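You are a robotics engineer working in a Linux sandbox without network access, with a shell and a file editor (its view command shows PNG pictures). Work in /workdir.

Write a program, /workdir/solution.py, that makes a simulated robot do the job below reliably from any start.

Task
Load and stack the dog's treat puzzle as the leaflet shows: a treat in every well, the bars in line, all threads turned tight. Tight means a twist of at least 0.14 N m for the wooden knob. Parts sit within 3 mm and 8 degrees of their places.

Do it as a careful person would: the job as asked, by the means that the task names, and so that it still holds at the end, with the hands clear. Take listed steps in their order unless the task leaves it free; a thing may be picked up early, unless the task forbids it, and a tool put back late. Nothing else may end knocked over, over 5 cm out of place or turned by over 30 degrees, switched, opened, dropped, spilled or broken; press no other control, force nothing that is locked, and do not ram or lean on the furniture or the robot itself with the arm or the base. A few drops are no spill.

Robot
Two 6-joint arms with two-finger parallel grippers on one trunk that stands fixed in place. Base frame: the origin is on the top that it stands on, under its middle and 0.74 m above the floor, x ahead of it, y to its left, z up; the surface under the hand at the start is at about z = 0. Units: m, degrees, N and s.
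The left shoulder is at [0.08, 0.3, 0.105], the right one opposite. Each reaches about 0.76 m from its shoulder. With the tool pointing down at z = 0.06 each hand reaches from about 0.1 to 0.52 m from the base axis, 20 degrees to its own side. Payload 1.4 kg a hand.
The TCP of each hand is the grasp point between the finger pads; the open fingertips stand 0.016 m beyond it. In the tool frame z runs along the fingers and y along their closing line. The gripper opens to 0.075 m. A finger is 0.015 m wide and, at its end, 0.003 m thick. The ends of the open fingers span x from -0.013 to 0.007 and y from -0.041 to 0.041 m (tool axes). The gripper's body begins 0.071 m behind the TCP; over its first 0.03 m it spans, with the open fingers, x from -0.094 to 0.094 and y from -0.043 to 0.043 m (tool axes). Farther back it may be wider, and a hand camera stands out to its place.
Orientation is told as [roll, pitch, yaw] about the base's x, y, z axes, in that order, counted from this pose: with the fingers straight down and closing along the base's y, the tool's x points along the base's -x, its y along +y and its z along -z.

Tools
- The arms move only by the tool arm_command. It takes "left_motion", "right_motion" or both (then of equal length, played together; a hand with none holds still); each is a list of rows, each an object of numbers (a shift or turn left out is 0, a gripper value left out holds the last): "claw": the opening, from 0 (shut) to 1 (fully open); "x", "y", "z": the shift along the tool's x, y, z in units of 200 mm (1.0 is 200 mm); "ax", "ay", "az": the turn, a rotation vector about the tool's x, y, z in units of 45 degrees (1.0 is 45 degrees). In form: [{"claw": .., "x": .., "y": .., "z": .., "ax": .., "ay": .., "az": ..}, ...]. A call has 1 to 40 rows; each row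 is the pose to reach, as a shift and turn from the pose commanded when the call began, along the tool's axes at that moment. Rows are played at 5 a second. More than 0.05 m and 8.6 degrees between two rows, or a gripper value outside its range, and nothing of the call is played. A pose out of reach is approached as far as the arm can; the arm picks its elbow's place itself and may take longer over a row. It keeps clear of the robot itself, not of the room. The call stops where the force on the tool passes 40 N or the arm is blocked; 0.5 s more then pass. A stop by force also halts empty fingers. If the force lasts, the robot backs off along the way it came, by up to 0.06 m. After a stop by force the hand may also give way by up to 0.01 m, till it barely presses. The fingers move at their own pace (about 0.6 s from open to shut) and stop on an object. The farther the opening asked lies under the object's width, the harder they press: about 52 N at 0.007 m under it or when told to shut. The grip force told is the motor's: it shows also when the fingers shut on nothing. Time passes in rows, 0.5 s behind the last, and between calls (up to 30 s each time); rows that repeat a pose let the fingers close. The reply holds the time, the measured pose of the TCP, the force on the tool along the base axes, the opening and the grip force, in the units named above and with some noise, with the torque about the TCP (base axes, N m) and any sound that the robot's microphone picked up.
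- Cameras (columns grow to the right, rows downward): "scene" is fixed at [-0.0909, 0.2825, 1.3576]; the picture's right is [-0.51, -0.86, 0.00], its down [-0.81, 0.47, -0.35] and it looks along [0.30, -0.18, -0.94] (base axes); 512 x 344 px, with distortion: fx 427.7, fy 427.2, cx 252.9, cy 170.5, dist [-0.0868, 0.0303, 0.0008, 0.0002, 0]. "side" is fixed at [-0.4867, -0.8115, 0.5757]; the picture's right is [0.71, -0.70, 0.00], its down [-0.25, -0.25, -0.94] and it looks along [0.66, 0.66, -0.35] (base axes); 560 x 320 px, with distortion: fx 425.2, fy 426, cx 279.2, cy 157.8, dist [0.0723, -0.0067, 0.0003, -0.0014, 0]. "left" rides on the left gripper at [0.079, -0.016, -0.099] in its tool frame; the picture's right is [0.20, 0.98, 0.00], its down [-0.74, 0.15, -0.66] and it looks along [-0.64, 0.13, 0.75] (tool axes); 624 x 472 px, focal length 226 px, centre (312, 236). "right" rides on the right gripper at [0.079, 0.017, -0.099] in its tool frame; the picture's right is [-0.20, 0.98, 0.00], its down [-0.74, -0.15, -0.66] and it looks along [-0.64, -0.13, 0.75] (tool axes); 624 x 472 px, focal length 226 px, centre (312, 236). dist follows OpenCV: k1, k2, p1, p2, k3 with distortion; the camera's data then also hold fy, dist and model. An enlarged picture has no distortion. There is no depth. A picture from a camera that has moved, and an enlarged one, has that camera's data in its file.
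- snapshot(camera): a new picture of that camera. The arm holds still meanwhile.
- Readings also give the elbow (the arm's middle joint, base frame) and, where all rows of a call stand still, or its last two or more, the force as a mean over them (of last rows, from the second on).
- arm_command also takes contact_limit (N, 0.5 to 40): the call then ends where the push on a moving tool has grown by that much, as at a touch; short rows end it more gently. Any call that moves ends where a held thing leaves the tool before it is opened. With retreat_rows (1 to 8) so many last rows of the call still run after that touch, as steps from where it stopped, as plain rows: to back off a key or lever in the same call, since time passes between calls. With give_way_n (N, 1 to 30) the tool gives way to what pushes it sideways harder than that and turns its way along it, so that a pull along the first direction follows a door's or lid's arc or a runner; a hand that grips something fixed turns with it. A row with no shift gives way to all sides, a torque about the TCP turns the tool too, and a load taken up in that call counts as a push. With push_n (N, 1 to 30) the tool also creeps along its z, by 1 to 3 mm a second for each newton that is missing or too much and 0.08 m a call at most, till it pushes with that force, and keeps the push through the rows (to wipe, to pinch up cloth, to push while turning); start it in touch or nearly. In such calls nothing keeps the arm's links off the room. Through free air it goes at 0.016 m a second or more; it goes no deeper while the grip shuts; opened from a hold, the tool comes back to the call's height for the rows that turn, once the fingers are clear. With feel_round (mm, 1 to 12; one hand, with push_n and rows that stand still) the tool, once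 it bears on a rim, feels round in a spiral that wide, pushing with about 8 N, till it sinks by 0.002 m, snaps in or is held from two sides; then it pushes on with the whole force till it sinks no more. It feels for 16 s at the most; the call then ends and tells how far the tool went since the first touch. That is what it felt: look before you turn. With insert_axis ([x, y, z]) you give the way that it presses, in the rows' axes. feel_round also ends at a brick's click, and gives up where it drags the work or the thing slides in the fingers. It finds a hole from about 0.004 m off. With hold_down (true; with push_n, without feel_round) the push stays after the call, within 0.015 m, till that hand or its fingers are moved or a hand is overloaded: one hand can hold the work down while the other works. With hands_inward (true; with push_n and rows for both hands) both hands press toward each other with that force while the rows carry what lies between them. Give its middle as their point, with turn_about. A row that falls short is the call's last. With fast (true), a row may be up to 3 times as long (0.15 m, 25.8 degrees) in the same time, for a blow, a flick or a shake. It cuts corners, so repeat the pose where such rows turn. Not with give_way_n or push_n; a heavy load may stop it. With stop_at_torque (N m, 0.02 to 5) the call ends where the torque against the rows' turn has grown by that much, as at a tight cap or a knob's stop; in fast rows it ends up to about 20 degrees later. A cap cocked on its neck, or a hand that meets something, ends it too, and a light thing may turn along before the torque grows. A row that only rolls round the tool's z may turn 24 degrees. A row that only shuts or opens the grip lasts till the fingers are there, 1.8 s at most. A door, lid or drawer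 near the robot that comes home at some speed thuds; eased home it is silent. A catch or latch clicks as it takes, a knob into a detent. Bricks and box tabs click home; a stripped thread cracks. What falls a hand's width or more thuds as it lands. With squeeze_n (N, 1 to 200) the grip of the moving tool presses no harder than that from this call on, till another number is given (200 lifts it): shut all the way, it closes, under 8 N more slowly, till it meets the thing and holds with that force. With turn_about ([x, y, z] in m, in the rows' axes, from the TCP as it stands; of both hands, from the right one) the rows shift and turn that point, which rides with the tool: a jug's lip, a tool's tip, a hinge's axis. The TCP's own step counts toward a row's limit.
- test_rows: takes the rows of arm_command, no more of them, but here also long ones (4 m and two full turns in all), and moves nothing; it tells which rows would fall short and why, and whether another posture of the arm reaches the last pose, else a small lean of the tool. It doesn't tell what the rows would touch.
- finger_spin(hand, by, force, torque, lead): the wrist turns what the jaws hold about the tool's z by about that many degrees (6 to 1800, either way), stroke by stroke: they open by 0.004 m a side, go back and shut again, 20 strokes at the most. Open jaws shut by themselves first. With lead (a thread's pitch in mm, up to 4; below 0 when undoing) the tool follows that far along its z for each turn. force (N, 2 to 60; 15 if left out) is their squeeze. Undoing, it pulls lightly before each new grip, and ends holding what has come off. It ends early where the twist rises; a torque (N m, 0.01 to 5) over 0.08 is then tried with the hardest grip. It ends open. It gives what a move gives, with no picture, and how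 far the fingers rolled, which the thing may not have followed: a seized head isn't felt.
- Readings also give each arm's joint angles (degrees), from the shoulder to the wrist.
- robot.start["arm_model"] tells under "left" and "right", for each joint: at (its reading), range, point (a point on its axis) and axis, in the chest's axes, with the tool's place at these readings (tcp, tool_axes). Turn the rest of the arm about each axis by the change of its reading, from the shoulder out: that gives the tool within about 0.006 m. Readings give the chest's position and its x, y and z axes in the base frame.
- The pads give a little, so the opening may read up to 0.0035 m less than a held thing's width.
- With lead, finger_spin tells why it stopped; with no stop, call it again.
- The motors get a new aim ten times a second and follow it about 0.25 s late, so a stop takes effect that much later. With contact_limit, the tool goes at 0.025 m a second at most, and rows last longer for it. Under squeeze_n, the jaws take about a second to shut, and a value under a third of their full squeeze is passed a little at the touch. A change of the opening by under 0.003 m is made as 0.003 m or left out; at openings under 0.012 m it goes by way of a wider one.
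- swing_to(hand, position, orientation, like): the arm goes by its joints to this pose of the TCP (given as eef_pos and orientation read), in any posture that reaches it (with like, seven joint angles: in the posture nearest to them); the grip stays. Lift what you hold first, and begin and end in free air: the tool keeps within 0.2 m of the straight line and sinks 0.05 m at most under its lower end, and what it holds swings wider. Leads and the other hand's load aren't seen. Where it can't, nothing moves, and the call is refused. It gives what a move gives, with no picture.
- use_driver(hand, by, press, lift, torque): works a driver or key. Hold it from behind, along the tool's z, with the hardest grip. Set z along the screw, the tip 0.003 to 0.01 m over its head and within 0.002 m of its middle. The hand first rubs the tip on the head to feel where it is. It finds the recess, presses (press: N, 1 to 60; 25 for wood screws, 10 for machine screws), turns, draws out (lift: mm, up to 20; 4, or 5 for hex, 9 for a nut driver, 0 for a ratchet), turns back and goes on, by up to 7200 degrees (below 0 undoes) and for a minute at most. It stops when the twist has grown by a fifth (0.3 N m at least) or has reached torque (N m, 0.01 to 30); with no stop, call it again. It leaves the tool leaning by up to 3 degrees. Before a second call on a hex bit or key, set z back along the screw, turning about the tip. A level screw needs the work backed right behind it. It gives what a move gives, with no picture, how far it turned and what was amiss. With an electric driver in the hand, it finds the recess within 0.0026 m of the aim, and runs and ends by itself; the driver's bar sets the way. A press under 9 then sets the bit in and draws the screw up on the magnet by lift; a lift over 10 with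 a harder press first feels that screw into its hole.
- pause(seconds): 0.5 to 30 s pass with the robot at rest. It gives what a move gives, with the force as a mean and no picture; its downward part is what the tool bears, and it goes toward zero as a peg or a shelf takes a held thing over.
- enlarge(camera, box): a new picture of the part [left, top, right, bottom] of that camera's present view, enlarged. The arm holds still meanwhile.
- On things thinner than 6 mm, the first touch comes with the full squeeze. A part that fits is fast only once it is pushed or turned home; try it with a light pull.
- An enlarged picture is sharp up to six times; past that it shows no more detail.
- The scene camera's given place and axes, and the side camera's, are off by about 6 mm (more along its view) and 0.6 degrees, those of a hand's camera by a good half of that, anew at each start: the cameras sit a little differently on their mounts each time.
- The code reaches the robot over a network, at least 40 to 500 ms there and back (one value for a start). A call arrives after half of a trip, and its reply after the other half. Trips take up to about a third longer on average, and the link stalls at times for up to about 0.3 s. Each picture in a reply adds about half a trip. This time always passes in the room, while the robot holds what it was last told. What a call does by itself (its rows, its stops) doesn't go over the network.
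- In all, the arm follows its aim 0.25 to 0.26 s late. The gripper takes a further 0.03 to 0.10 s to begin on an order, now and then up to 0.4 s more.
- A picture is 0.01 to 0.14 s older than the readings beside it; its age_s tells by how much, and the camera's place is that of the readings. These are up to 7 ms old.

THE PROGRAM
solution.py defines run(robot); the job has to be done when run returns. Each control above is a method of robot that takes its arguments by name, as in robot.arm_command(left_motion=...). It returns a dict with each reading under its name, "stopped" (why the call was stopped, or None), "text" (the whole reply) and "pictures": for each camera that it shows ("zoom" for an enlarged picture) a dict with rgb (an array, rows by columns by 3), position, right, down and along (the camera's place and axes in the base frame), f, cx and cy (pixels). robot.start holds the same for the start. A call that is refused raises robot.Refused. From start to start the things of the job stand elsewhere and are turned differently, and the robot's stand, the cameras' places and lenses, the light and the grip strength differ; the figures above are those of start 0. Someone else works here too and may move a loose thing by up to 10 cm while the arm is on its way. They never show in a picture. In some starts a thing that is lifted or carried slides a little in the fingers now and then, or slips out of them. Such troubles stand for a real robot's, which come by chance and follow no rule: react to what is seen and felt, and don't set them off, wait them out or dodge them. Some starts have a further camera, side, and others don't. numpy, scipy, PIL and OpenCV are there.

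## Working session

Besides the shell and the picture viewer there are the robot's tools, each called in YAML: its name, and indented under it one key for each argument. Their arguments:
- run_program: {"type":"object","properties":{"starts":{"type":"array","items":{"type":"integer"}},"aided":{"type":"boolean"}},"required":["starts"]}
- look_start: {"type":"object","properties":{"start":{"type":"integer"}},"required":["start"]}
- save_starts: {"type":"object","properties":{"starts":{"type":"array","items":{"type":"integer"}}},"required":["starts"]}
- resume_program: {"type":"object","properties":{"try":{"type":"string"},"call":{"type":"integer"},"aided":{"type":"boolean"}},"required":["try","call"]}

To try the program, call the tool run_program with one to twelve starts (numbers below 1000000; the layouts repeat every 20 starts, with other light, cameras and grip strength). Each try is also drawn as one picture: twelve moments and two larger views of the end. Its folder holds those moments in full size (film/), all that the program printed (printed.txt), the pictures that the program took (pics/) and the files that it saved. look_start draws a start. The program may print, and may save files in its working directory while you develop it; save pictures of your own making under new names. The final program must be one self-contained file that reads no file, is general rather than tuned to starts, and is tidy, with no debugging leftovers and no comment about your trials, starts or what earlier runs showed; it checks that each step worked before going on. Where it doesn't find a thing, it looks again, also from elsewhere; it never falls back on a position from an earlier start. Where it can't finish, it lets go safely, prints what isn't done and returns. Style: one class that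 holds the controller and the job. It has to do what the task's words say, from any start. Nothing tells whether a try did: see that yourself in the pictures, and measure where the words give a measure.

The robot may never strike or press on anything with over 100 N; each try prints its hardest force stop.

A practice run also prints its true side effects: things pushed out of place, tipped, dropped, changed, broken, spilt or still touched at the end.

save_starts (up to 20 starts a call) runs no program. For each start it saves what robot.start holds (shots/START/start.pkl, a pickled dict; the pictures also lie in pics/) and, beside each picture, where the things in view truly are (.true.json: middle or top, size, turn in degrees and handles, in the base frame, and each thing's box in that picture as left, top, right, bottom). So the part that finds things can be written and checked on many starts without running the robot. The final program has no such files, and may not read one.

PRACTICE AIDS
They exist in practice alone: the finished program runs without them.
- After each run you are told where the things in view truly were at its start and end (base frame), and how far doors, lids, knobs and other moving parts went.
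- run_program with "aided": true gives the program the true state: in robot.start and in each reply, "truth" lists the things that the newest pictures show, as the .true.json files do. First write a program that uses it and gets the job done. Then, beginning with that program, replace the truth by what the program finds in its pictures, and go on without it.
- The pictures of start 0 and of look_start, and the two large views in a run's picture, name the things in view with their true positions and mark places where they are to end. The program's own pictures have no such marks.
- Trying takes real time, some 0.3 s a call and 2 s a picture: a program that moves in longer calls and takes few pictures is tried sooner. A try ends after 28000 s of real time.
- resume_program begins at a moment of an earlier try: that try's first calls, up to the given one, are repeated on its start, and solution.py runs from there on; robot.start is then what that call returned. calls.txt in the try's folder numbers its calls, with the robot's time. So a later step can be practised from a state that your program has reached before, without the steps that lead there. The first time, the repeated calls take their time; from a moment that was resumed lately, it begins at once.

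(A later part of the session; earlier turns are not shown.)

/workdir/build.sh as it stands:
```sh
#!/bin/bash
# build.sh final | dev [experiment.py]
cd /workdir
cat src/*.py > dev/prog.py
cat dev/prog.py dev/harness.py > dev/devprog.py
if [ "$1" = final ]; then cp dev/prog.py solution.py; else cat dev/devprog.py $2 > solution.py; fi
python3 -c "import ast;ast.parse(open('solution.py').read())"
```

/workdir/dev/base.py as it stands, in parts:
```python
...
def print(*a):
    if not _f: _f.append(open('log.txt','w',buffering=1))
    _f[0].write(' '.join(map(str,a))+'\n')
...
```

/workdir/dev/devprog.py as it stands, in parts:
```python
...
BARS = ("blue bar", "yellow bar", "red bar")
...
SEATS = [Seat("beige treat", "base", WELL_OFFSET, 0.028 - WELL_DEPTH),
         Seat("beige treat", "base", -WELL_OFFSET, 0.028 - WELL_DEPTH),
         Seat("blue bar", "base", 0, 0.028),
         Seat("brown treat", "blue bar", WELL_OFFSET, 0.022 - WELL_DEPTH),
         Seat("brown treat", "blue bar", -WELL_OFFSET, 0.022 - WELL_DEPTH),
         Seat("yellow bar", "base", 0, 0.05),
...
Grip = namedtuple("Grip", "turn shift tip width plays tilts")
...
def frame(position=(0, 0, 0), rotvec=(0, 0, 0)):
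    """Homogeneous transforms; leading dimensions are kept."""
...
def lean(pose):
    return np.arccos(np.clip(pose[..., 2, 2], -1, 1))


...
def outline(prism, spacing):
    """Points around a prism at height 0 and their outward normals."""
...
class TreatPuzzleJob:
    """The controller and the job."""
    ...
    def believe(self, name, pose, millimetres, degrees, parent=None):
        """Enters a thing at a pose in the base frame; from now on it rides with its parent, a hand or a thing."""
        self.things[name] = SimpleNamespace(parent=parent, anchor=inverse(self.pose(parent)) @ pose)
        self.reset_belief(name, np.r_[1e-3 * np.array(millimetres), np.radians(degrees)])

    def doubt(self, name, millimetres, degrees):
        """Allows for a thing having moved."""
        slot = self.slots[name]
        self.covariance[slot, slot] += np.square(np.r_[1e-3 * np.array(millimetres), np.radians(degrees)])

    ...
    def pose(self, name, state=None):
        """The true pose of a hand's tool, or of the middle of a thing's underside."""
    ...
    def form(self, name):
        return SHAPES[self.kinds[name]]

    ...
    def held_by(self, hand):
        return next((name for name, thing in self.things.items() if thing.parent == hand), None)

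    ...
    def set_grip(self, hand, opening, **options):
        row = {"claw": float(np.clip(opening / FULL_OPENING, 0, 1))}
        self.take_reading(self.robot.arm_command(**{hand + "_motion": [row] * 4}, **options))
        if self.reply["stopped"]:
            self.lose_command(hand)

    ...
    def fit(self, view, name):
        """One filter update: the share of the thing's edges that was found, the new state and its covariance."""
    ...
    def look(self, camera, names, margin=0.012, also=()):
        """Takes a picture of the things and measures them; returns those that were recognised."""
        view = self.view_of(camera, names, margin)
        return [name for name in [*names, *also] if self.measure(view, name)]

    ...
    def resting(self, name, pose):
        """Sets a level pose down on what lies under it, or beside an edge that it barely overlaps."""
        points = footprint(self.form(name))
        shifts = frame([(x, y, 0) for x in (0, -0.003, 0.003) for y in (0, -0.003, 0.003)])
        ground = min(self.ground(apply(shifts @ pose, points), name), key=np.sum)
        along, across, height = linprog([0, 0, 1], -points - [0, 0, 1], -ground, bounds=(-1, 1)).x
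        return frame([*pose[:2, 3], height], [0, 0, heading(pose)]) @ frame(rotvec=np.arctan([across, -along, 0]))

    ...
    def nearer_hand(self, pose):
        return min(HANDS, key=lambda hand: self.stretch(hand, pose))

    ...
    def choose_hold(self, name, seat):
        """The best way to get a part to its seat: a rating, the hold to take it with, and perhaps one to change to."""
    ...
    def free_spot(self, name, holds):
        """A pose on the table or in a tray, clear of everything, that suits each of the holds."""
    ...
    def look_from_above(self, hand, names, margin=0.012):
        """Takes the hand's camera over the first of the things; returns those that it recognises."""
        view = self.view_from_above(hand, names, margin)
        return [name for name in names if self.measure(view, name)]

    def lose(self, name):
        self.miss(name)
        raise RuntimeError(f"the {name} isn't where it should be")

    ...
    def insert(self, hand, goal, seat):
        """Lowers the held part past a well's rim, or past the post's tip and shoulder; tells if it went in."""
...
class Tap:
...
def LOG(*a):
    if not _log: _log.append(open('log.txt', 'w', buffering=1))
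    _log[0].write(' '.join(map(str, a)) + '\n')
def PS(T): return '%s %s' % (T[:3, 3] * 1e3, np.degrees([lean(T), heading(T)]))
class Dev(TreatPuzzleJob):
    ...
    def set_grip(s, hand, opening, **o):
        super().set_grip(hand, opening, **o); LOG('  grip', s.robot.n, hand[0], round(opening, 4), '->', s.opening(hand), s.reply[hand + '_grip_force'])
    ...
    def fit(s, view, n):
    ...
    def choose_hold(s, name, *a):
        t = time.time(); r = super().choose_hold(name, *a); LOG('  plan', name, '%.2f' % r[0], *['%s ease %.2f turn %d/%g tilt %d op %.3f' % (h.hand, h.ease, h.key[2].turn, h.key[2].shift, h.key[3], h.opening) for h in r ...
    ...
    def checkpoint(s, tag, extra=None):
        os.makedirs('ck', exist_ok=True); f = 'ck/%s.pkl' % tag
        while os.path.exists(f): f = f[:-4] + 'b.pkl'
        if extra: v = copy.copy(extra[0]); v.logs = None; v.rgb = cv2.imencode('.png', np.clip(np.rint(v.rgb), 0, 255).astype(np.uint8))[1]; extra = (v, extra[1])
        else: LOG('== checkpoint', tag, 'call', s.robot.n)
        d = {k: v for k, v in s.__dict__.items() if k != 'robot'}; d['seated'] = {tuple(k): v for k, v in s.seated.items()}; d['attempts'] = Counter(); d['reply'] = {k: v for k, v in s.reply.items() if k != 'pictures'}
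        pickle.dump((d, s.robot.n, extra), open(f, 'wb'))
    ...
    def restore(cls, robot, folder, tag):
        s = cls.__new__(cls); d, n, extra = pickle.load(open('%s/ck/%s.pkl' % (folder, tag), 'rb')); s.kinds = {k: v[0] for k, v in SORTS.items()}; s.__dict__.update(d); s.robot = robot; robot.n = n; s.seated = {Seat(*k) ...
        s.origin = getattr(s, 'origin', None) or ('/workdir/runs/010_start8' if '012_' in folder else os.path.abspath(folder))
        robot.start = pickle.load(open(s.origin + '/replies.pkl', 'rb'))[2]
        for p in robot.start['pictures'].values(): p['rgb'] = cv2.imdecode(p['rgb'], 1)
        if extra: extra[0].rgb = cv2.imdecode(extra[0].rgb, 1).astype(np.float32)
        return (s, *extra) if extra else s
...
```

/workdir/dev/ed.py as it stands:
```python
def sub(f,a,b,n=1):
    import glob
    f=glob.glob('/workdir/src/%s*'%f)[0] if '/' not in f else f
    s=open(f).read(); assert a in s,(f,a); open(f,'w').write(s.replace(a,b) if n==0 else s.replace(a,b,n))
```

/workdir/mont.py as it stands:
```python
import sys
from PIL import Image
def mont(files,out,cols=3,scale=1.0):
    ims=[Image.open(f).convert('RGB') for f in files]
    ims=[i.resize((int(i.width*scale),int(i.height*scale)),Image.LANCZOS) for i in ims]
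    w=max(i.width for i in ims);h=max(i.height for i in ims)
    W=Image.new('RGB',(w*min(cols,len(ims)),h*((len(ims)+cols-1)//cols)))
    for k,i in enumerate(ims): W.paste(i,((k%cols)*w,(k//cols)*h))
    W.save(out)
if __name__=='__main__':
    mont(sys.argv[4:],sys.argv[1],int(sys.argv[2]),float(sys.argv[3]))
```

```bash
cd /workdir && python3 - <<'E'
import sys; sys.path.insert(0,'dev')
from ed import sub
sub('00','outline(solid, 2 * form.spacing), [0, 0, height])','outline(solid, min(2 * form.spacing, 0.003)), [0, 0, height])')
sub('40','''        tilt = 0.1 + min(np.degrees(lean(pose)), 8)
''','''        # A bar that went astray may lie askew on the edge of something.
        tilt = 8 if name in BARS and name in self.last_seen else 0.1 + min(np.degrees(lean(pose)), 8)
''')
sub('60','''        if name not in self.look(hand, [name], 0.02, also=trays) and not self.look_from_above(hand, [name], 0.02):
            self.lose(name)
''','''        if name not in self.look(hand, [name], 0.02, also=trays):
            if name in BARS:
                self.doubt(name, [3, 3, 8], [10, 6, 3])
            if not self.look_from_above(hand, [name], 0.02):
                self.lose(name)
''')
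E
cat > dev/drop.py <<'E'

class Dropper(Dev):
    def place(s, hand, seat):
        done = s.__dict__.setdefault('dropped', set()); n = s.held_by(hand)
        s.arm_drop = n in BARS and n not in done; done.add(n)
        super().place(hand, seat)
    def follow(s, hand, path, *a, **k):
        if getattr(s, 'arm_drop', False):
            s.arm_drop = False
            share = np.random.default_rng(int(s.reply['time_s'] * 100)).uniform(0.25, 0.75)
            super().follow(hand, path[:max(2, int(share * len(path)))])
            LOG('= DROP', s.held_by(hand), '%.2f' % share, PS(s.pose(s.held_by(hand))), '@', s.robot.n)
            s.set_grip(hand, 0.075); s.set_grip(hand, 0)
            raise RuntimeError('drop')
        return super().follow(hand, path, *a, **k)
    def finish(s):
        s.tight = True
    def fill(s, seat):
        if seat.part == 'knob': s.seated[seat] = 'knob'
        else: super().fill(seat)
def run(robot):
    j = Dropper(Tap(robot))
    try: j.run()
    except Exception: LOG(traceback.format_exc()); print('EXC', traceback.format_exc()[-300:])
    j.checkpoint('end')
    j.robot.snapshot(camera='scene')
E
./build.sh dev dev/drop.py && cat > dev/b1.py <<'E'
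import sys,os; sys.path.insert(0,'/workdir/dev'); os.chdir('/tmp')
from devprog import *
for tag in ('f191','f201','f211'):
    for seed in range(2):
        j,v,n=Dev.restore(SimpleNamespace(truth=None),'/workdir/runs/037_start212',tag)
        j.random=np.random.default_rng(seed)
        j.doubt(n,[1,1,4.2],[8,8,0]); q,st,c=TreatPuzzleJob.fit(j,v,n); j.state=st
        t=time.time(); r=j.resting(n,frame([0,-.01,0])@j.pose(n)); t=time.time()-t
        print(tag,n,'%.2f'%q,PS(j.pose(n)),np.sqrt(np.diag(c)[j.slots[n]])*[1e3,1e3,1e3,57,57,57], PS(r), round(t,2))
E
python3 dev/b1.py
```

```text
f191 red bar 0.90 [305.7 192.4   7.7] [ 2.8 78. ] [2.7 3.2 1.8 0.6 0.7 0.3] [305.7 182.4   9.4] [ 3.3 77.9] 0.05
f191 red bar 0.90 [305.6 192.4   7.9] [ 2.8 78. ] [2.7 3.2 1.7 0.6 0.7 0.3] [305.6 182.4   9.4] [ 3.3 77.9] 0.04
f201 red bar 0.91 [305.5 192.4   8. ] [ 2.9 77.9] [2.7 3.1 1.7 0.6 0.7 0.3] [305.5 182.4   9.4] [ 3.3 77.9] 0.04
f201 red bar 0.90 [305.5 192.4   7.9] [ 2.8 78. ] [2.7 3.1 1.8 0.6 0.7 0.3] [305.5 182.4   9.4] [ 3.3 77.9] 0.04
f211 red bar 0.90 [305.5 192.3   8.3] [ 2.9 77.9] [2.6 3.1 1.8 0.6 0.7 0.3] [305.5 182.3   9.4] [ 3.3 77.9] 0.04
f211 red bar 0.88 [305.5 192.3   8.3] [ 2.9 77.9] [2.6 3.1 1.7 0.6 0.7 0.3] [305.5 182.3   9.4] [ 3.3 77.9] 0.04
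```

run_program:
  starts: [212,205,60,103,107,114,16,39]
  aided: true

```text
start 212: the program ran to its end; ended at 612 s after 258 calls; force stops 0; side effects: none; picture: runs/038_start212/film.png
truly, at the start (base frame, m): treat puzzle base middle [0.299, -0.03, 0.049], turned 29.0 degrees; beige dog treat middle [0.406, -0.252, 0.011], turned -71.0 degrees; beige dog treat middle [0.305, -0.373, 0.011], turned -4.0 degrees; blue treat bar middle [0.38, 0.23, 0.015], turned -90.0 degrees; brown dog treat middle [0.318, -0.321, 0.011], turned 31.0 degrees; brown dog treat middle [0.297, -0.264, 0.011], turned -168.0 degrees; yellow treat bar middle [0.465, 0.23, 0.015], turned -90.0 degrees; green dog treat middle [0.337, -0.441, 0.007], turned 33.0 degrees; green dog treat middle [0.391, -0.38, 0.011], turned -178.0 degrees; red cover bar middle [0.295, 0.23, 0.011], turned -90.0 degrees; wooden knob middle [0.464, -0.3, 0.02], turned 96.0 degrees; dog treat tray middle [0.382, -0.309, 0.007], turned -84.0 degrees; puzzle parts tray middle [0.38, 0.23, 0.007], turned -90.0 degrees; perch tray middle [0.3, 0.37, -0.188], turned -90.0 degrees; leaflet middle [0.639, -0.051, 0.133], turned -91.0 degrees
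truly, at the end (base frame, m): treat puzzle base middle [0.24, -0.042, 0.049], turned 28.0 degrees; beige dog treat middle [0.179, -0.074, 0.018], turned 29.0 degrees; beige dog treat middle [0.3, -0.009, 0.018], turned 29.0 degrees; blue treat bar middle [0.24, -0.041, 0.039], turned 29.0 degrees; brown dog treat middle [0.18, -0.074, 0.04], turned 29.0 degrees; brown dog treat middle [0.299, -0.009, 0.04], turned -151.0 degrees; yellow treat bar middle [0.24, -0.042, 0.061], turned -152.0 degrees; green dog treat middle [0.18, -0.072, 0.062], turned 30.0 degrees; green dog treat middle [0.301, -0.009, 0.062], turned -151.0 degrees; red cover bar middle [0.241, -0.041, 0.079], turned -152.0 degrees; wooden knob middle [0.464, -0.3, 0.02], turned 96.0 degrees; perch tray middle [0.3, 0.37, -0.188], turned -90.0 degrees; dog treat tray middle [0.382, -0.309, 0.007], turned -84.0 degrees; puzzle parts tray middle [0.38, 0.23, 0.007], turned -90.0 degrees
Setback: the left hand's camera doesn't see what the scene camera saw
Setback: drop
Setback: drop
Setback: drop
The puzzle is loaded, in line and tight.

start 205: the program ran to its end; ended at 554 s after 273 calls; force stops 0; side effects: none; picture: runs/038_start205/film.png
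truly, at the start (base frame, m): treat puzzle base middle [0.324, 0.09, 0.049], turned -24.0 degrees; beige dog treat middle [0.382, -0.107, 0.011], turned 12.0 degrees; beige dog treat middle [0.236, -0.233, 0.011], turned 155.0 degrees; blue treat bar middle [0.33, 0.38, 0.015], turned -90.0 degrees; brown dog treat middle [0.327, -0.242, 0.011], turned -159.0 degrees; brown dog treat middle [0.302, -0.167, 0.011], turned 81.0 degrees; yellow treat bar middle [0.415, 0.38, 0.015], turned -90.0 degrees; green dog treat middle [0.319, -0.076, 0.011], turned -164.0 degrees; green dog treat middle [0.259, -0.145, 0.011], turned -7.0 degrees; red cover bar middle [0.245, 0.38, 0.011], turned -90.0 degrees; wooden knob middle [0.398, -0.166, 0.02], turned 85.0 degrees; puzzle parts tray middle [0.33, 0.38, 0.007], turned -90.0 degrees; dog treat tray middle [0.316, -0.159, 0.007], turned -95.0 degrees; leaflet middle [0.58, 0.09, 0.133], turned -90.0 degrees
truly, at the end (base frame, m): treat puzzle base middle [0.324, 0.09, 0.049], turned -24.0 degrees; beige dog treat middle [0.263, 0.119, 0.018], turned -24.0 degrees; beige dog treat middle [0.386, 0.063, 0.018], turned 159.0 degrees; blue treat bar middle [0.325, 0.09, 0.039], turned 156.0 degrees; brown dog treat middle [0.264, 0.118, 0.04], turned 155.0 degrees; brown dog treat middle [0.387, 0.062, 0.04], turned 155.0 degrees; yellow treat bar middle [0.324, 0.09, 0.061], turned 156.0 degrees; green dog treat middle [0.263, 0.118, 0.062], turned -26.0 degrees; green dog treat middle [0.387, 0.063, 0.062], turned -25.0 degrees; red cover bar middle [0.325, 0.09, 0.079], turned 156.0 degrees; wooden knob middle [0.398, -0.166, 0.02], turned 85.0 degrees; puzzle parts tray middle [0.33, 0.38, 0.007], turned -90.0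 degrees
Setback: drop
Setback: drop
Setback: drop
The puzzle is loaded, in line and tight.

start 60: the program ran to its end; ended at 759 s after 377 calls; force stops 0; side effects: none; picture: runs/038_start60/film.png
truly, at the start (base frame, m): treat puzzle base middle [0.418, 0.101, 0.049], turned 71.0 degrees; beige dog treat middle [0.438, -0.123, 0.011], turned 59.0 degrees; beige dog treat middle [0.284, -0.226, 0.011], turned 173.0 degrees; blue treat bar middle [0.38, 0.38, 0.015], turned -90.0 degrees; brown dog treat middle [0.342, -0.178, 0.011], turned -154.0 degrees; brown dog treat middle [0.303, -0.294, 0.007], turned 94.0 degrees; yellow treat bar middle [0.465, 0.38, 0.015], turned -90.0 degrees; green dog treat middle [0.348, -0.129, 0.011], turned -95.0 degrees; green dog treat middle [0.37, -0.26, 0.011], turned 173.0 degrees; red cover bar middle [0.295, 0.38, 0.011], turned -90.0 degrees; wooden knob middle [0.452, -0.175, 0.02], turned 90.0 degrees; puzzle parts tray middle [0.38, 0.38, 0.007], turned -90.0 degrees; dog treat tray middle [0.37, -0.175, 0.007], turned -90.0 degrees; leaflet middle [0.642, 0.096, 0.133], turned -90.0 degrees; perch tray middle [0.3, 0.52, -0.188], turned -90.0 degrees; ice pop stand middle [0.595, 0.53, -0.171], turned -90.0 degrees
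truly, at the end (base frame, m): treat puzzle base middle [0.418, 0.101, 0.049], turned 71.0 degrees; beige dog treat middle [0.44, 0.166, 0.018], turned 71.0 degrees; beige dog treat middle [0.395, 0.039, 0.018], turned -108.0 degrees; blue treat bar middle [0.417, 0.101, 0.039], turned 71.0 degrees; yellow treat bar middle [0.418, 0.101, 0.061], turned 71.0 degrees; green dog treat middle [0.439, 0.165, 0.062], turned 70.0 degrees; red cover bar middle [0.418, 0.101, 0.079], turned 71.0 degrees; wooden knob middle [0.452, -0.175, 0.02], turned 90.0 degrees; puzzle parts tray middle [0.38, 0.38, 0.007], turned -90.0 degrees; perch tray middle [0.3, 0.52, -0.188], turned -90.0 degrees
Setback: drop
Setback: the puzzle isn't where it was
Setback: drop
Setback: the puzzle isn't where it was
Setback: drop
The puzzle is loaded, in line and tight.

start 103: the program ran to its end; ended at 753 s after 348 calls; force stops 0; side effects: none; picture: runs/038_start103/film.png
truly, at the start (base frame, m): treat puzzle base middle [0.313, 0.054, 0.049], turned 167.0 degrees; beige dog treat middle [0.411, -0.101, 0.011], turned 75.0 degrees; beige dog treat middle [0.344, -0.214, 0.011], turned -138.0 degrees; blue treat bar middle [0.38, 0.38, 0.015], turned -90.0 degrees; brown dog treat middle [0.296, -0.125, 0.011], turned -86.0 degrees; brown dog treat middle [0.289, -0.293, 0.007], turned 172.0 degrees; yellow treat bar middle [0.465, 0.38, 0.015], turned -90.0 degrees; green dog treat middle [0.348, -0.129, 0.011], turned -95.0 degrees; green dog treat middle [0.444, -0.26, 0.011], turned -176.0 degrees; red cover bar middle [0.295, 0.38, 0.011], turned -90.0 degrees; wooden knob middle [0.452, -0.175, 0.02], turned 90.0 degrees; puzzle parts tray middle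 [0.38, 0.38, 0.007], turned -90.0 degrees; dog treat tray middle [0.37, -0.175, 0.007], turned -90.0 degrees; leaflet middle [0.636, 0.026, 0.133], turned -91.0 degrees
truly, at the end (base frame, m): treat puzzle base middle [0.313, 0.054, 0.049], turned 167.0 degrees; beige dog treat middle [0.38, 0.038, 0.018], turned -12.0 degrees; beige dog treat middle [0.247, 0.069, 0.018], turned 168.0 degrees; blue treat bar middle [0.313, 0.053, 0.039], turned 167.0 degrees; brown dog treat middle [0.38, 0.039, 0.04], turned 167.0 degrees; yellow treat bar middle [0.313, 0.053, 0.061], turned 167.0 degrees; green dog treat middle [0.378, 0.037, 0.062], turned 172.0 degrees; green dog treat middle [0.247, 0.067, 0.062], turned 167.0 degrees; red cover bar middle [0.312, 0.053, 0.079], turned 167.0 degrees; wooden knob middle [0.452, -0.175, 0.02], turned 90.0 degrees; puzzle parts tray middle [0.38, 0.38, 0.007], turned -90.0 degrees
Setback: drop
Setback: drop
Setback: the left arm didn't finish its move (stopped in row 7 (left hand): the held thing left the tool; the commanded pose is now the measured one)
Setback: the left arm didn't finish its move (stopped in row 6 (left hand): the held thing left the tool; the commanded pose is now the measured one)
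Setback: the green treat 1 isn't where it should be
Setback: drop
The puzzle is loaded, in line and tight.

start 107: the program ran to its end; ended at 166 s after 106 calls; force stops 0; side effects: none; picture: runs/038_start107/film.png
truly, at the start (base frame, m): treat puzzle base middle [0.317, 0.083, 0.049], turned 58.0 degrees; beige dog treat middle [0.356, -0.179, 0.011], turned 95.0 degrees; beige dog treat middle [0.255, -0.256, 0.011], turned 53.0 degrees; blue treat bar middle [0.33, 0.38, 0.015], turned -90.0 degrees; brown dog treat middle [0.238, -0.159, 0.011], turned -105.0 degrees; brown dog treat middle [0.277, -0.17, 0.011], turned 88.0 degrees; yellow treat bar middle [0.415, 0.38, 0.015], turned -90.0 degrees; green dog treat middle [0.314, -0.12, 0.011], turned 81.0 degrees; green dog treat middle [0.364, -0.266, 0.011], turned -30.0 degrees; red cover bar middle [0.245, 0.38, 0.011], turned -90.0 degrees; wooden knob middle [0.399, -0.191, 0.02], turned 88.0 degrees; puzzle parts tray middle [0.33, 0.38, 0.007], turned -90.0 degrees; dog treat tray middle [0.317, -0.188, 0.007], turned -92.0 degrees; leaflet middle [0.582, 0.068, 0.133], turned -90.0 degrees; lemon bar middle [0.545, -0.375, -0.179], turned -92.0 degrees; cooling tray middle [0.545, -0.33, -0.188], turned -90.0 degrees
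truly, at the end (base frame, m): treat puzzle base middle [0.317, 0.083, 0.049], turned 58.0 degrees; beige dog treat middle [0.281, 0.027, 0.018], turned -121.0 degrees; beige dog treat middle [0.354, 0.142, 0.018], turned 60.0 degrees; blue treat bar middle [0.346, 0.234, 0.019], turned -178.0 degrees; brown dog treat middle [0.238, -0.159, 0.011], turned -105.0 degrees; brown dog treat middle [0.277, -0.17, 0.011], turned 88.0 degrees; yellow treat bar middle [0.415, 0.38, 0.015], turned -90.0 degrees; green dog treat middle [0.314, -0.12, 0.011], turned 81.0 degrees; green dog treat middle [0.364, -0.266, 0.011], turned -30.0 degrees; red cover bar middle [0.245, 0.38, 0.011], turned -90.0 degrees; wooden knob middle [0.399, -0.191, 0.02], turned 88.0 degrees; puzzle parts tray middle [0.33, 0.38, 0.007], turned -90.0 degrees
Setback: drop
Setback: no hold suits the blue bar
Setback: no hold suits the blue bar
Setback: no hold suits the blue bar
Setback: no hold suits the blue bar
Setback: no hold suits the blue bar
Not done: placing a blue bar, placing a brown treat, placing a brown treat, placing a yellow bar, placing a green treat, placing a green treat, placing a red bar, placing a knob, tightening the knob.

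start 114: the program ran to its end; ended at 642 s after 350 calls; force stops 0; side effects: none; picture: runs/038_start114/film.png
truly, at the start (base frame, m): treat puzzle base middle [0.326, -0.008, 0.049], turned 68.0 degrees; beige dog treat middle [0.403, -0.251, 0.011], turned 0.0 degrees; beige dog treat middle [0.276, -0.359, 0.011], turned 4.0 degrees; blue treat bar middle [0.38, 0.28, 0.015], turned -90.0 degrees; brown dog treat middle [0.37, -0.202, 0.011], turned 134.0 degrees; brown dog treat middle [0.387, -0.346, 0.011], turned -168.0 degrees; yellow treat bar middle [0.465, 0.28, 0.015], turned -90.0 degrees; green dog treat middle [0.303, -0.278, 0.011], turned 129.0 degrees; green dog treat middle [0.281, -0.205, 0.011], turned 163.0 degrees; red cover bar middle [0.295, 0.28, 0.011], turned -90.0 degrees; wooden knob middle [0.452, -0.275, 0.02], turned 90.0 degrees; puzzle parts tray middle [0.38, 0.28, 0.007], turned -90.0 degrees; dog treat tray middle [0.37, -0.275, 0.007], turned -90.0 degrees; leaflet middle [0.63, -0.01, 0.133], turned -90.0 degrees
truly, at the end (base frame, m): treat puzzle base middle [0.326, -0.008, 0.049], turned 68.0 degrees; beige dog treat middle [0.351, 0.056, 0.018], turned 69.0 degrees; beige dog treat middle [0.301, -0.071, 0.018], turned 69.0 degrees; blue treat bar middle [0.325, -0.009, 0.039], turned -111.0 degrees; brown dog treat middle [0.302, -0.07, 0.04], turned -112.0 degrees; brown dog treat middle [0.351, 0.054, 0.04], turned -112.0 degrees; yellow treat bar middle [0.326, -0.008, 0.061], turned -111.0 degrees; green dog treat middle [0.351, 0.055, 0.062], turned -111.0 degrees; green dog treat middle [0.302, -0.071, 0.062], turned -111.0 degrees; red cover bar middle [0.326, -0.009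, 0.079], turned -112.0 degrees; wooden knob middle [0.452, -0.275, 0.02], turned 90.0 degrees; dog treat tray middle [0.37, -0.275, 0.007], turned -90.0 degrees; puzzle parts tray middle [0.38, 0.28, 0.007], turned -90.0 degrees
Setback: the right arm didn't finish its move (stopped in row 10 (right hand): the held thing left the tool; the commanded pose is now the measured one)
Setback: drop
Setback: drop
Setback: drop
The puzzle is loaded, in line and tight.

start 16: the program ran to its end; ended at 680 s after 331 calls; force stops 0; side effects: none; picture: runs/038_start16/film.png
truly, at the start (base frame, m): treat puzzle base middle [0.27, 0.055, 0.049], turned 21.0 degrees; beige dog treat middle [0.291, -0.211, 0.011], turned 164.0 degrees; beige dog treat middle [0.276, -0.299, 0.011], turned -93.0 degrees; blue treat bar middle [0.28, 0.33, 0.015], turned -90.0 degrees; brown dog treat middle [0.193, -0.158, 0.011], turned 87.0 degrees; brown dog treat middle [0.271, -0.107, 0.007], turned 122.0 degrees; yellow treat bar middle [0.365, 0.33, 0.015], turned -90.0 degrees; green dog treat middle [0.248, -0.179, 0.011], turned -95.0 degrees; green dog treat middle [0.335, -0.347, 0.007], turned -68.0 degrees; red cover bar middle [0.195, 0.33, 0.011], turned -90.0 degrees; wooden knob middle [0.352, -0.225, 0.02], turned 90.0 degrees; puzzle parts tray middle [0.28, 0.33, 0.007], turned -90.0 degrees; dog treat tray middle [0.27, -0.225, 0.007], turned -90.0 degrees; leaflet middle [0.533, 0.043, 0.133], turned -90.0 degrees
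truly, at the end (base frame, m): treat puzzle base middle [0.27, 0.055, 0.049], turned 21.0 degrees; beige dog treat middle [0.333, 0.079, 0.018], turned -159.0 degrees; beige dog treat middle [0.207, 0.031, 0.018], turned -157.0 degrees; blue treat bar middle [0.27, 0.055, 0.039], turned -159.0 degrees; brown dog treat middle [0.333, 0.08, 0.04], turned 23.0 degrees; brown dog treat middle [0.208, 0.031, 0.04], turned 24.0 degrees; yellow treat bar middle [0.27, 0.054, 0.061], turned -160.0 degrees; green dog treat middle [0.207, 0.03, 0.062], turned -158.0 degrees; green dog treat middle [0.333, 0.077, 0.062], turned 21.0 degrees; red cover bar middle [0.269, 0.055, 0.079], turned -159.0 degrees; wooden knob middle [0.352, -0.225, 0.02], turned 90.0 degrees; puzzle parts tray middle [0.28, 0.33, 0.007], turned -90.0 degrees; dog treat tray middle [0.27, -0.225, 0.007], turned -90.0 degrees
Setback: drop
Setback: drop
Setback: drop
The puzzle is loaded, in line and tight.

start 39: the program ran to its end; ended at 505 s after 251 calls; force stops 0; side effects: none; picture: runs/038_start39/film.png
truly, at the start (base frame, m): treat puzzle base middle [0.318, -0.024, 0.049], turned 7.0 degrees; beige dog treat middle [0.374, -0.395, 0.007], turned -77.0 degrees; beige dog treat middle [0.275, -0.298, 0.011], turned 3.0 degrees; blue treat bar middle [0.38, 0.28, 0.015], turned -90.0 degrees; brown dog treat middle [0.333, -0.235, 0.011], turned -119.0 degrees; brown dog treat middle [0.35, -0.289, 0.011], turned -82.0 degrees; yellow treat bar middle [0.465, 0.28, 0.015], turned -90.0 degrees; green dog treat middle [0.442, -0.2, 0.011], turned 69.0 degrees; green dog treat middle [0.289, -0.156, 0.007], turned -18.0 degrees; red cover bar middle [0.295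, 0.28, 0.011], turned -90.0 degrees; wooden knob middle [0.452, -0.275, 0.02], turned 90.0 degrees; puzzle parts tray middle [0.38, 0.28, 0.007], turned -90.0 degrees; dog treat tray middle [0.37, -0.275, 0.007], turned -90.0 degrees; leaflet middle [0.63, -0.01, 0.133], turned -90.0 degrees; cooling tray middle [0.595, -0.43, -0.188], turned -90.0 degrees
truly, at the end (base frame, m): treat puzzle base middle [0.318, -0.024, 0.049], turned 7.0 degrees; beige dog treat middle [0.387, -0.016, 0.018], turned 9.0 degrees; beige dog treat middle [0.252, -0.033, 0.018], turned 8.0 degrees; blue treat bar middle [0.319, -0.024, 0.039], turned 7.0 degrees; brown dog treat middle [0.251, -0.032, 0.04], turned -173.0 degrees; brown dog treat middle [0.388, -0.015, 0.04], turned 9.0 degrees; yellow treat bar middle [0.319, -0.024, 0.061], turned 7.0 degrees; green dog treat middle [0.251, -0.032, 0.062], turned 7.0 degrees; green dog treat middle [0.386, -0.016, 0.062], turned 7.0 degrees; red cover bar middle [0.318, -0.023, 0.079], turned 7.0 degrees; wooden knob middle [0.384, -0.254, 0.02], turned 90.0 degrees; puzzle parts tray middle [0.38, 0.28, 0.007], turned -90.0 degrees; dog treat tray middle [0.37, -0.275, 0.007], turned -90.0 degrees
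Setback: drop
Setback: drop
Setback: drop
The puzzle is loaded, in line and tight.
```

```bash
cd /workdir && f=runs/038_start107/log.txt; n=$(grep -n "DROP" $f | head -1 | cut -d: -f1); sed -n "$((n)),$((n+26))p" $f | grep -E "blue|TROUBLE|parts" | sed 's/  */ /g; s/\[ /[/g' | cut -c1-170; echo; f=runs/038_start60/log.txt; grep -B5 "TROUBLE the puzzle" $f | sed 's/  */ /g; s/\[ /[/g' | cut -c1-170; for s in 212 205 60 103 114 16 39; do awk '/DROP/{d=1} d&&/see.* [lr] (blue|red|yellow) bar/{print; d=0}' runs/038_start$s/log.txt | sed 's/  */ /g; s/\[ /[/g; s/moved \[[^]]*\]//' | cut -c1-150; done
```

```text
= DROP blue bar 0.50 [346.1 272.4 125.7] [7.9 -6.5] @ 66
= TROUBLE drop @ 68 ['fill', 'fill', 'bring', 'place', 'place', 'travel', 'follow']
 see 72 s parts tray 174 q=0.77 [327.4 378.1 -0. ] [0. -0.2] moved [-0. -0.8 -0.1] vs truth [-2.6 -1.9 -0. ] yaw 89.8 tilt 0
 enter blue bar bar scene 1.23 [346. 230. 0.] [0. 2.]vs truth [0. -4. -8.] yaw 0.0 tilt 17
 see 77 s blue bar 245 q=0.96 [346. 235.1 4.3] [17.1 1.7] moved [-0. 5.1 4.4] vs truth [-0.2 -2.2 -4.1] yaw -0.3 tilt 17
 plan blue bar -4.12 left ease -3.96 turn 0/0 tilt 30 op 0.072 0.0s
> pick blue bar @ 77 t 146.6
 plan blue bar -4.12 left ease -3.96 turn 0/0 tilt 30 op 0.072 0.0s
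= TROUBLE no hold suits the blue bar @ 77 ['fill', 'fill', 'bring', 'pick']
 see 79 s parts tray 174 q=0.77 [327.2 378.1 -0. ] [0. -0.2] moved [0. 0. -0.] vs truth [-2.8 -1.9 -0. ] yaw 89.8 tilt 0

 mv 92 l 5 [356. 249.7 58.3] err [-1.8 0.4 -1.6] [0.1 0.4 -0.1] F [-0.1, 0.8, -3.2] op 0.0557
> place left @ 92 t 198.3
 mv 93 l 28 [364.4 126.6 129. ] err [1.4 1.7 -1.8] [0.8 0. 0.1] F [2.4, -1.0, -0.8] op 0.0557
 see 94 l blue bar 188 q=0.83 [363.7 122.2 106.3] [0.9 -108.2] moved [-0.3 -1.2 -0.6] vs truth [0.7 1.1 0.3] yaw -0.2 tilt 1
 see 95 l base 20 q=0.00 [418. 102. -0.1] [0. 70.7] moved [0. 0. 0.] vs truth [-0. 1.1 0.4] yaw -0.3 tilt 0
= TROUBLE the puzzle isn't where it was @ 95 ['fill', 'fill', 'bring', 'place', 'place', 'sight_in']
--
> place left @ 228 t 454.0
 mv 229 l 36 [365.8 126.5 128.8] err [0.7 1.4 -1.5] [0.7 0.1 0. ] F [4.2, -1.1, -0.1] op 0.0557
 see 230 l yellow bar 186 q=0.79 [364.5 122.6 107.6] [0.7 -109.4] moved [0. 0.1 0.3] vs truth [1.5 0.4 0.6] yaw -0.4 tilt 1
 see 231 l base 8 q=0.00 [419.2 101.4 -0.1] [0. 70.7] moved [0. 0. 0.] vs truth [1.2 0.4 0.4] yaw -0.3 tilt 0
 see 231 l blue bar 15 q=0.00 [418.5 101.6 28. ] [0.1 -109.3] moved [0. 0. 0.] vs truth [1.5 0.6 0. ] yaw -0.3 tilt 0
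= TROUBLE the puzzle isn't where it was @ 231 ['fill', 'fill', 'bring', 'place', 'place', 'sight_in']
 see 91 l blue bar 190 q=0.97 [366.5 138.6 16. ] [7.2 63.9]  vs truth [2.1 -0.2 -0.1] yaw -0.1 tilt 7
 see 164 l yellow bar 182 q=1.00 [429.5 164. 10.2] [3.5 77.9]  vs truth [1.5 1.7 0.2] yaw -0.1 tilt 4
 see 241 l red bar 97 q=1.00 [307.8 207.4 8.7] [3. 81.9]  vs truth [1.9 1.7 -0.3] yaw -0.1 tilt 3
 see 88 l blue bar 195 q=0.96 [351. 306.9 21.2] [7.1 56.8]  vs truth [2.7 -4. -0.9] yaw -0.2 tilt 6
 see 169 l yellow bar 196 q=0.94 [407.3 275.6 14. ] [0.2 48.4]  vs truth [1.2 -5.4 -0. ] yaw -0.6 tilt 0
 see 255 l red bar 98 q=0.89 [307.6 316.4 9.4] [5.2 45.7]  vs truth [2.5 -4. -0.6] yaw -0.3 tilt 4
 see 88 l blue bar 180 q=0.92 [360.9 258.4 14.7] [20.3 1. ]  vs truth [0.9 1.6 0. ] yaw 0.0 tilt 20
 see 224 l yellow bar 188 q=0.87 [442.9 310.7 14. ] [0.5 49.4]  vs truth [1.8 0.8 -0. ] yaw 0.4 tilt 0
 see 360 l red bar 95 q=0.98 [342.2 257.9 18.4] [8.7 -36.6]  vs truth [1.7 -0.2 0.3] yaw -0.6 tilt 8
 see 108 l blue bar 176 q=0.96 [386.3 266.4 18.1] [10.9 56.6]  vs truth [-0.3 -0.6 -0.1] yaw -0.4 tilt 11
 see 182 l yellow bar 179 q=0.99 [406.5 205.6 7.9] [7.4 28.1]  vs truth [-0.5 -0.8 -0.2] yaw 0.1 tilt 7
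 see 328 l red bar 95 q=0.98 [345.6 253.9 13.1] [11. 36.5]  vs truth [2.6 1.6 0. ] yaw -0.5 tilt 10
 see 140 l blue bar 181 q=0.99 [351.3 136.6 22.8] [11.1 76.7]  vs truth [0.1 -0.4 -0.4] yaw -0.3 tilt 11
 see 226 l yellow bar 184 q=0.99 [451.9 202.7 10.5] [3.8 80.3]  vs truth [-0.1 -0.5 -0.5] yaw 0.3 tilt 4
 see 311 l red bar 96 q=0.99 [322.5 184. 17. ] [8.3 77.7]  vs truth [-0.6 -1. -1.1] yaw -0.3 tilt 8
 see 126 l red bar 122 q=0.98 [192.9 331.8 3.9] [0.4 90.5]  vs truth [-2. 1.8 -0.1] yaw 0.5 tilt 0
 see 227 l red bar 108 q=0.91 [192.9 331.6 3.2] [0.4 90.2]  vs truth [-2. 1.6 -0.8] yaw 0.2 tilt 0
 see 312 l red bar 99 q=1.00 [293.1 252.1 10.9] [5.1 -51. ]  vs truth [-0.9 1.8 -0.2] yaw 0.0 tilt 4
 see 80 l blue bar 209 q=0.99 [378.2 241.7 14.7] [17.5 115. ]  vs truth [-1.9 4.4 -0.8] yaw 0.0 tilt 18
 see 156 l yellow bar 179 q=0.98 [417.8 206.1 11.2] [4.1 120.7]  vs truth [-2.2 1.9 0.1] yaw -0.3 tilt 4
 see 233 l red bar 97 q=0.98 [312.9 155.6 14. ] [10.8 142.1]  vs truth [-3.2 1.3 -0.1] yaw 0.1 tilt 10
```

```bash
cd /workdir && F=runs/038_start60/fits; python3 mont.py view/m.png 3 0.7 runs/038_start107/fits/077.jpg $F/094.jpg $F/095.jpg; grep -E "plan (blue|yellow) bar|TROUBLE|> place" runs/038_start60/log.txt | uniq | cut -c1-120 | head -30
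```

```text
> place left @ 39 t 94.3
> place right @ 56 t 133.0
  plan blue bar 1.03 left ease 0.93 turn 0/0 tilt 20 op 0.072 0.0s
> place left @ 74 t 168.0
= TROUBLE drop @ 77 ['fill', 'fill', 'bring', 'place', 'place', 'travel', 'follow']
  plan blue bar 0.95 left ease 0.93 turn 0/0 tilt 30 op 0.072 0.0s
> place left @ 92 t 198.3
= TROUBLE the puzzle isn't where it was @ 95 ['fill', 'fill', 'bring', 'place', 'place', 'sight_in']
  plan blue bar 0.84 left ease 0.99 turn 0/0 tilt 10 op 0.072 0.0s
> place left @ 117 t 240.6
> place right @ 135 t 285.1
> place right @ 157 t 316.4
> place left @ 192 t 389.8
  plan yellow bar 1.02 left ease 0.93 turn 0/0 tilt 20 op 0.072 0.0s
> place left @ 211 t 426.4
= TROUBLE drop @ 214 ['fill', 'fill', 'bring', 'place', 'place', 'travel', 'follow']
  plan yellow bar 1.00 left ease 0.92 turn 0/0 tilt 30 op 0.072 0.0s
> place left @ 228 t 454.0
= TROUBLE the puzzle isn't where it was @ 231 ['fill', 'fill', 'bring', 'place', 'place', 'sight_in']
  plan yellow bar 0.86 left ease 0.98 turn 0/0 tilt 10 op 0.072 0.0s
> place left @ 249 t 495.0
> place right @ 268 t 542.1
> place left @ 286 t 580.7
> place left @ 320 t 655.8
> place left @ 348 t 700.5
= TROUBLE drop @ 351 ['fill', 'fill', 'bring', 'place', 'place', 'travel', 'follow']
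> place left @ 364 t 733.0
```

View /workdir/view/m.png

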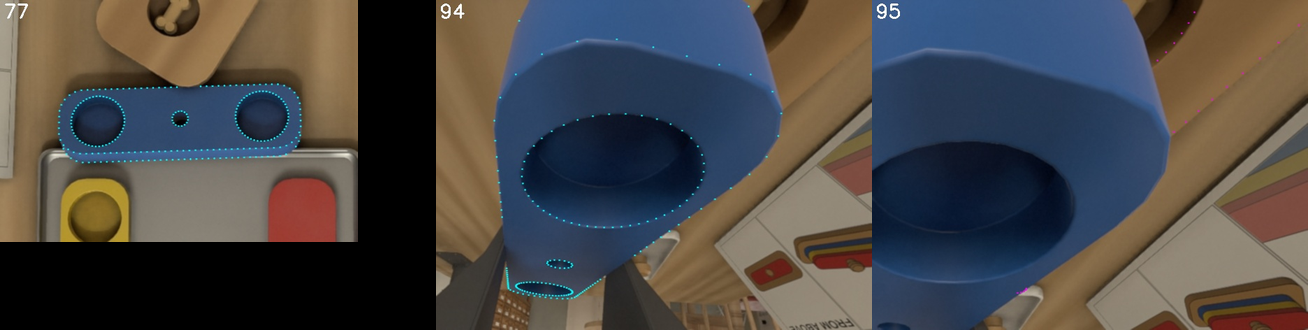

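```bash
cd /workdir && grep -h "plan.* bar" runs/0{23,24,25,30,37}*/log.txt | grep -o "tilt -\?[0-9]*" | sort | uniq -c; grep -h "= seated.*treat" runs/03[078]*/log.txt | sed 's/\[ */[/' | awk '{gsub(/\[/,"",$6); print $6}' | sort -n | uniq -c | awk '{printf "%s:%s ", $2, $1}'; echo; python3 - <<'E'
import sys; sys.path.insert(0,'dev')
from ed import sub
sub('00','''         "bar": [Grip(0, 0, 0.005, 0.056, ((0.008, 0.008),), (10, 0, 20, 30, -12))],
         "cover": [Grip(0, 0, 0.004, 0.056, ((0.008, 0.008),), (10, 0, 20, 30, -12))],
''','''         **{kind: [Grip(0, 0, low, 0.056, BAR_PLAYS, (10, 0, 20, -12))]
            + [Grip(0, shift, high, 0.056, BAR_PLAYS, (10, 0, 20, 30, -12)) for shift in (0, 0.03, -0.03, 0.06, -0.06)]
            for kind, low, high in (("bar", 0.005, 0.009), ("cover", 0.004, 0.005))},
''')
sub('00','''GRIPS = {''','''BAR_PLAYS = ((0.008, 0.008), (0.003, 0.012), (0.012, 0.003))
GRIPS = {''')
sub('00','''# to leave between it and the two fingers, and the tool's tilts about the closing line (best first).
''','''# to leave between it and the two fingers, and the tool's tilts about the closing line (best first). The first way also
# serves to put the part in its seat; the others get it out of a tight spot.
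''')
sub('60','''        """Takes a part up for its seat; returns the hold and the one to change to, if any."""
''','''        """Takes a part up for its seat; returns the hold and the one to change to, if any."""
        if self.choose_hold(name, seat)[0] < -0.5:
            self.look_from_above(self.nearer_hand(self.pose(name)), [name], 0.02)
''')
E
./build.sh dev dev/drop.py && cat > dev/b1.py <<'E'
import sys,os; sys.path.insert(0,'/workdir/dev'); os.chdir('/tmp')
from devprog import *
import devprog; devprog.LOG=print
j=Dev.restore(SimpleNamespace(truth=None),'/workdir/runs/038_start107','s2b')
n='blue bar'; print(PS(j.pose(n))); r=j.choose_hold(n,SEATS[2])
j.believe(n,frame([0,.0022,.0041])@j.pose(n),[1,1,1],[1,1,1]); r=j.choose_hold(n,SEATS[2])
t=time.time(); print(PS(j.free_spot(n,r[1:])),time.time()-t)
for run in ('037_start205','037_start208','037_start213','038_start60','038_start16'):
  for k in (2,5,8):
    j=Dev.restore(SimpleNamespace(truth=None),'/workdir/runs/'+run,'s%d'%k); j.choose_hold(SEATS[k].part,SEATS[k])
E
python3 dev/b1.py; grep -n "checkpoint" runs/038_start107/log.txt | head -8
```

```text
     14 tilt -12
     21 tilt 0
    172 tilt 10
     18 tilt 20
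     14 tilt 30
0.1:4 0.2:3 0.3:4 0.4:4 0.5:11 0.6:8 0.7:6 0.8:12 0.9:11 1.:12 1.1:5 1.2:6 1.3:6 1.4:3 1.5:2 1.7:2 1.8:2 1.9:1 2.:1 2.2:1 
[346.  235.1   4.3] [17.1  1.7]
  plan blue bar 0.29 left ease 0.83 turn 0/0.06 tilt 0 op 0.072 left ease 0.97 turn 0/0 tilt 10 op 0.061 0.3s
  plan blue bar 0.30 left ease 0.99 turn 0/0.06 tilt 10 op 0.072 left ease 0.97 turn 0/0 tilt 10 op 0.061 0.3s
> free_spot blue bar @ 77 t 146.6
[200. 130.   0.] [ 0. 60.] 0.0639948844909668
  plan blue bar 1.07 left ease 0.98 turn 0/0 tilt 10 op 0.072 0.3s
  plan yellow bar 1.07 left ease 0.97 turn 0/0 tilt 10 op 0.072 0.3s
  plan red bar 1.06 left ease 0.96 turn 0/0 tilt 0 op 0.072 0.3s
  plan blue bar 1.07 left ease 0.97 turn 0/0 tilt 10 op 0.072 0.3s
  plan yellow bar 1.07 left ease 0.97 turn 0/0 tilt 10 op 0.072 0.3s
  plan red bar 0.49 left ease 0.43 turn 0/0 tilt -12 op 0.072 0.3s
  plan blue bar 0.29 left ease 0.97 turn 0/0.06 tilt 10 op 0.072 right ease 0.83 turn 0/0 tilt 20 op 0.061 0.3s
  plan yellow bar 0.29 left ease 0.97 turn 0/0.06 tilt 10 op 0.072 right ease 0.83 turn 0/0 tilt 20 op 0.061 0.3s
  plan red bar 0.29 left ease 0.98 turn 0/0.06 tilt 10 op 0.072 right ease 0.82 turn 0/0 tilt 20 op 0.061 0.2s
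  plan blue bar 1.03 left ease 0.93 turn 0/0 tilt 20 op 0.072 0.3s
  plan yellow bar 1.02 left ease 0.93 turn 0/0 tilt 20 op 0.072 0.3s
  plan red bar 0.67 left ease 0.60 turn 0/0 tilt 10 op 0.071 0.3s
  plan blue bar 1.07 left ease 0.97 turn 0/0 tilt 10 op 0.072 0.3s
  plan yellow bar 1.07 left ease 0.97 turn 0/0 tilt 10 op 0.072 0.3s
  plan red bar 0.61 left ease 0.54 turn 0/0 tilt -12 op 0.071 0.3s
1:== checkpoint w call 0
52:== checkpoint s0 call 22
83:== checkpoint s1 call 41
110:== checkpoint s2 call 58
129:== checkpoint w call 68
142:== checkpoint s2 call 77
147:== checkpoint w call 77
158:== checkpoint s2 call 84
```

```bash
cd /workdir && for f in runs/0{23,24,25,30,37,38}*/log.txt; do awk -v f=$f '/plan/{t=($0 ~ / bar /)?$0:""} /> place/{p=1} p&&/see.* base/{p=0; if (t ~ /tilt (30|20) op 0.072/) {match(t,/tilt [0-9]*/); print f, substr(t,RSTART,RLENGTH), $2,$5,$6}}' $f; done | sed 's/runs.//; s/.log.txt//'
```

```text
024_start17 tilt 20 76 72 q=0.82
024_start17 tilt 20 139 66 q=0.63
024_start39 tilt 20 134 74 q=0.74
024_start39 tilt 20 256 67 q=0.70
025_start17 tilt 20 75 73 q=0.74
025_start17 tilt 20 137 68 q=0.64
025_start60 tilt 20 85 49 q=0.54
025_start60 tilt 20 171 56 q=0.36
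025_start60 tilt 30 196 7 q=0.00
025_start73 tilt 30 89 77 q=0.76
025_start73 tilt 30 144 38 q=0.72
025_start73 tilt 30 215 36 q=0.57
030_start114 tilt 20 118 85 q=0.84
037_start213 tilt 30 90 39 q=0.84
037_start213 tilt 30 179 20 q=0.00
037_start213 tilt 30 232 33 q=0.48
038_start103 tilt 20 115 138 q=0.84
038_start103 tilt 20 192 242 q=0.76
038_start103 tilt 20 335 71 q=0.56
038_start114 tilt 20 148 91 q=0.88
038_start114 tilt 20 234 51 q=0.67
038_start114 tilt 20 318 55 q=0.83
038_start39 tilt 20 88 131 q=0.83
038_start39 tilt 20 165 81 q=0.82
038_start39 tilt 20 240 71 q=0.54
038_start60 tilt 20 82 344 q=0.78
038_start60 tilt 30 95 20 q=0.00
038_start60 tilt 20 219 245 q=0.69
038_start60 tilt 30 231 8 q=0.00
038_start60 tilt 20 367 38 q=0.53
```

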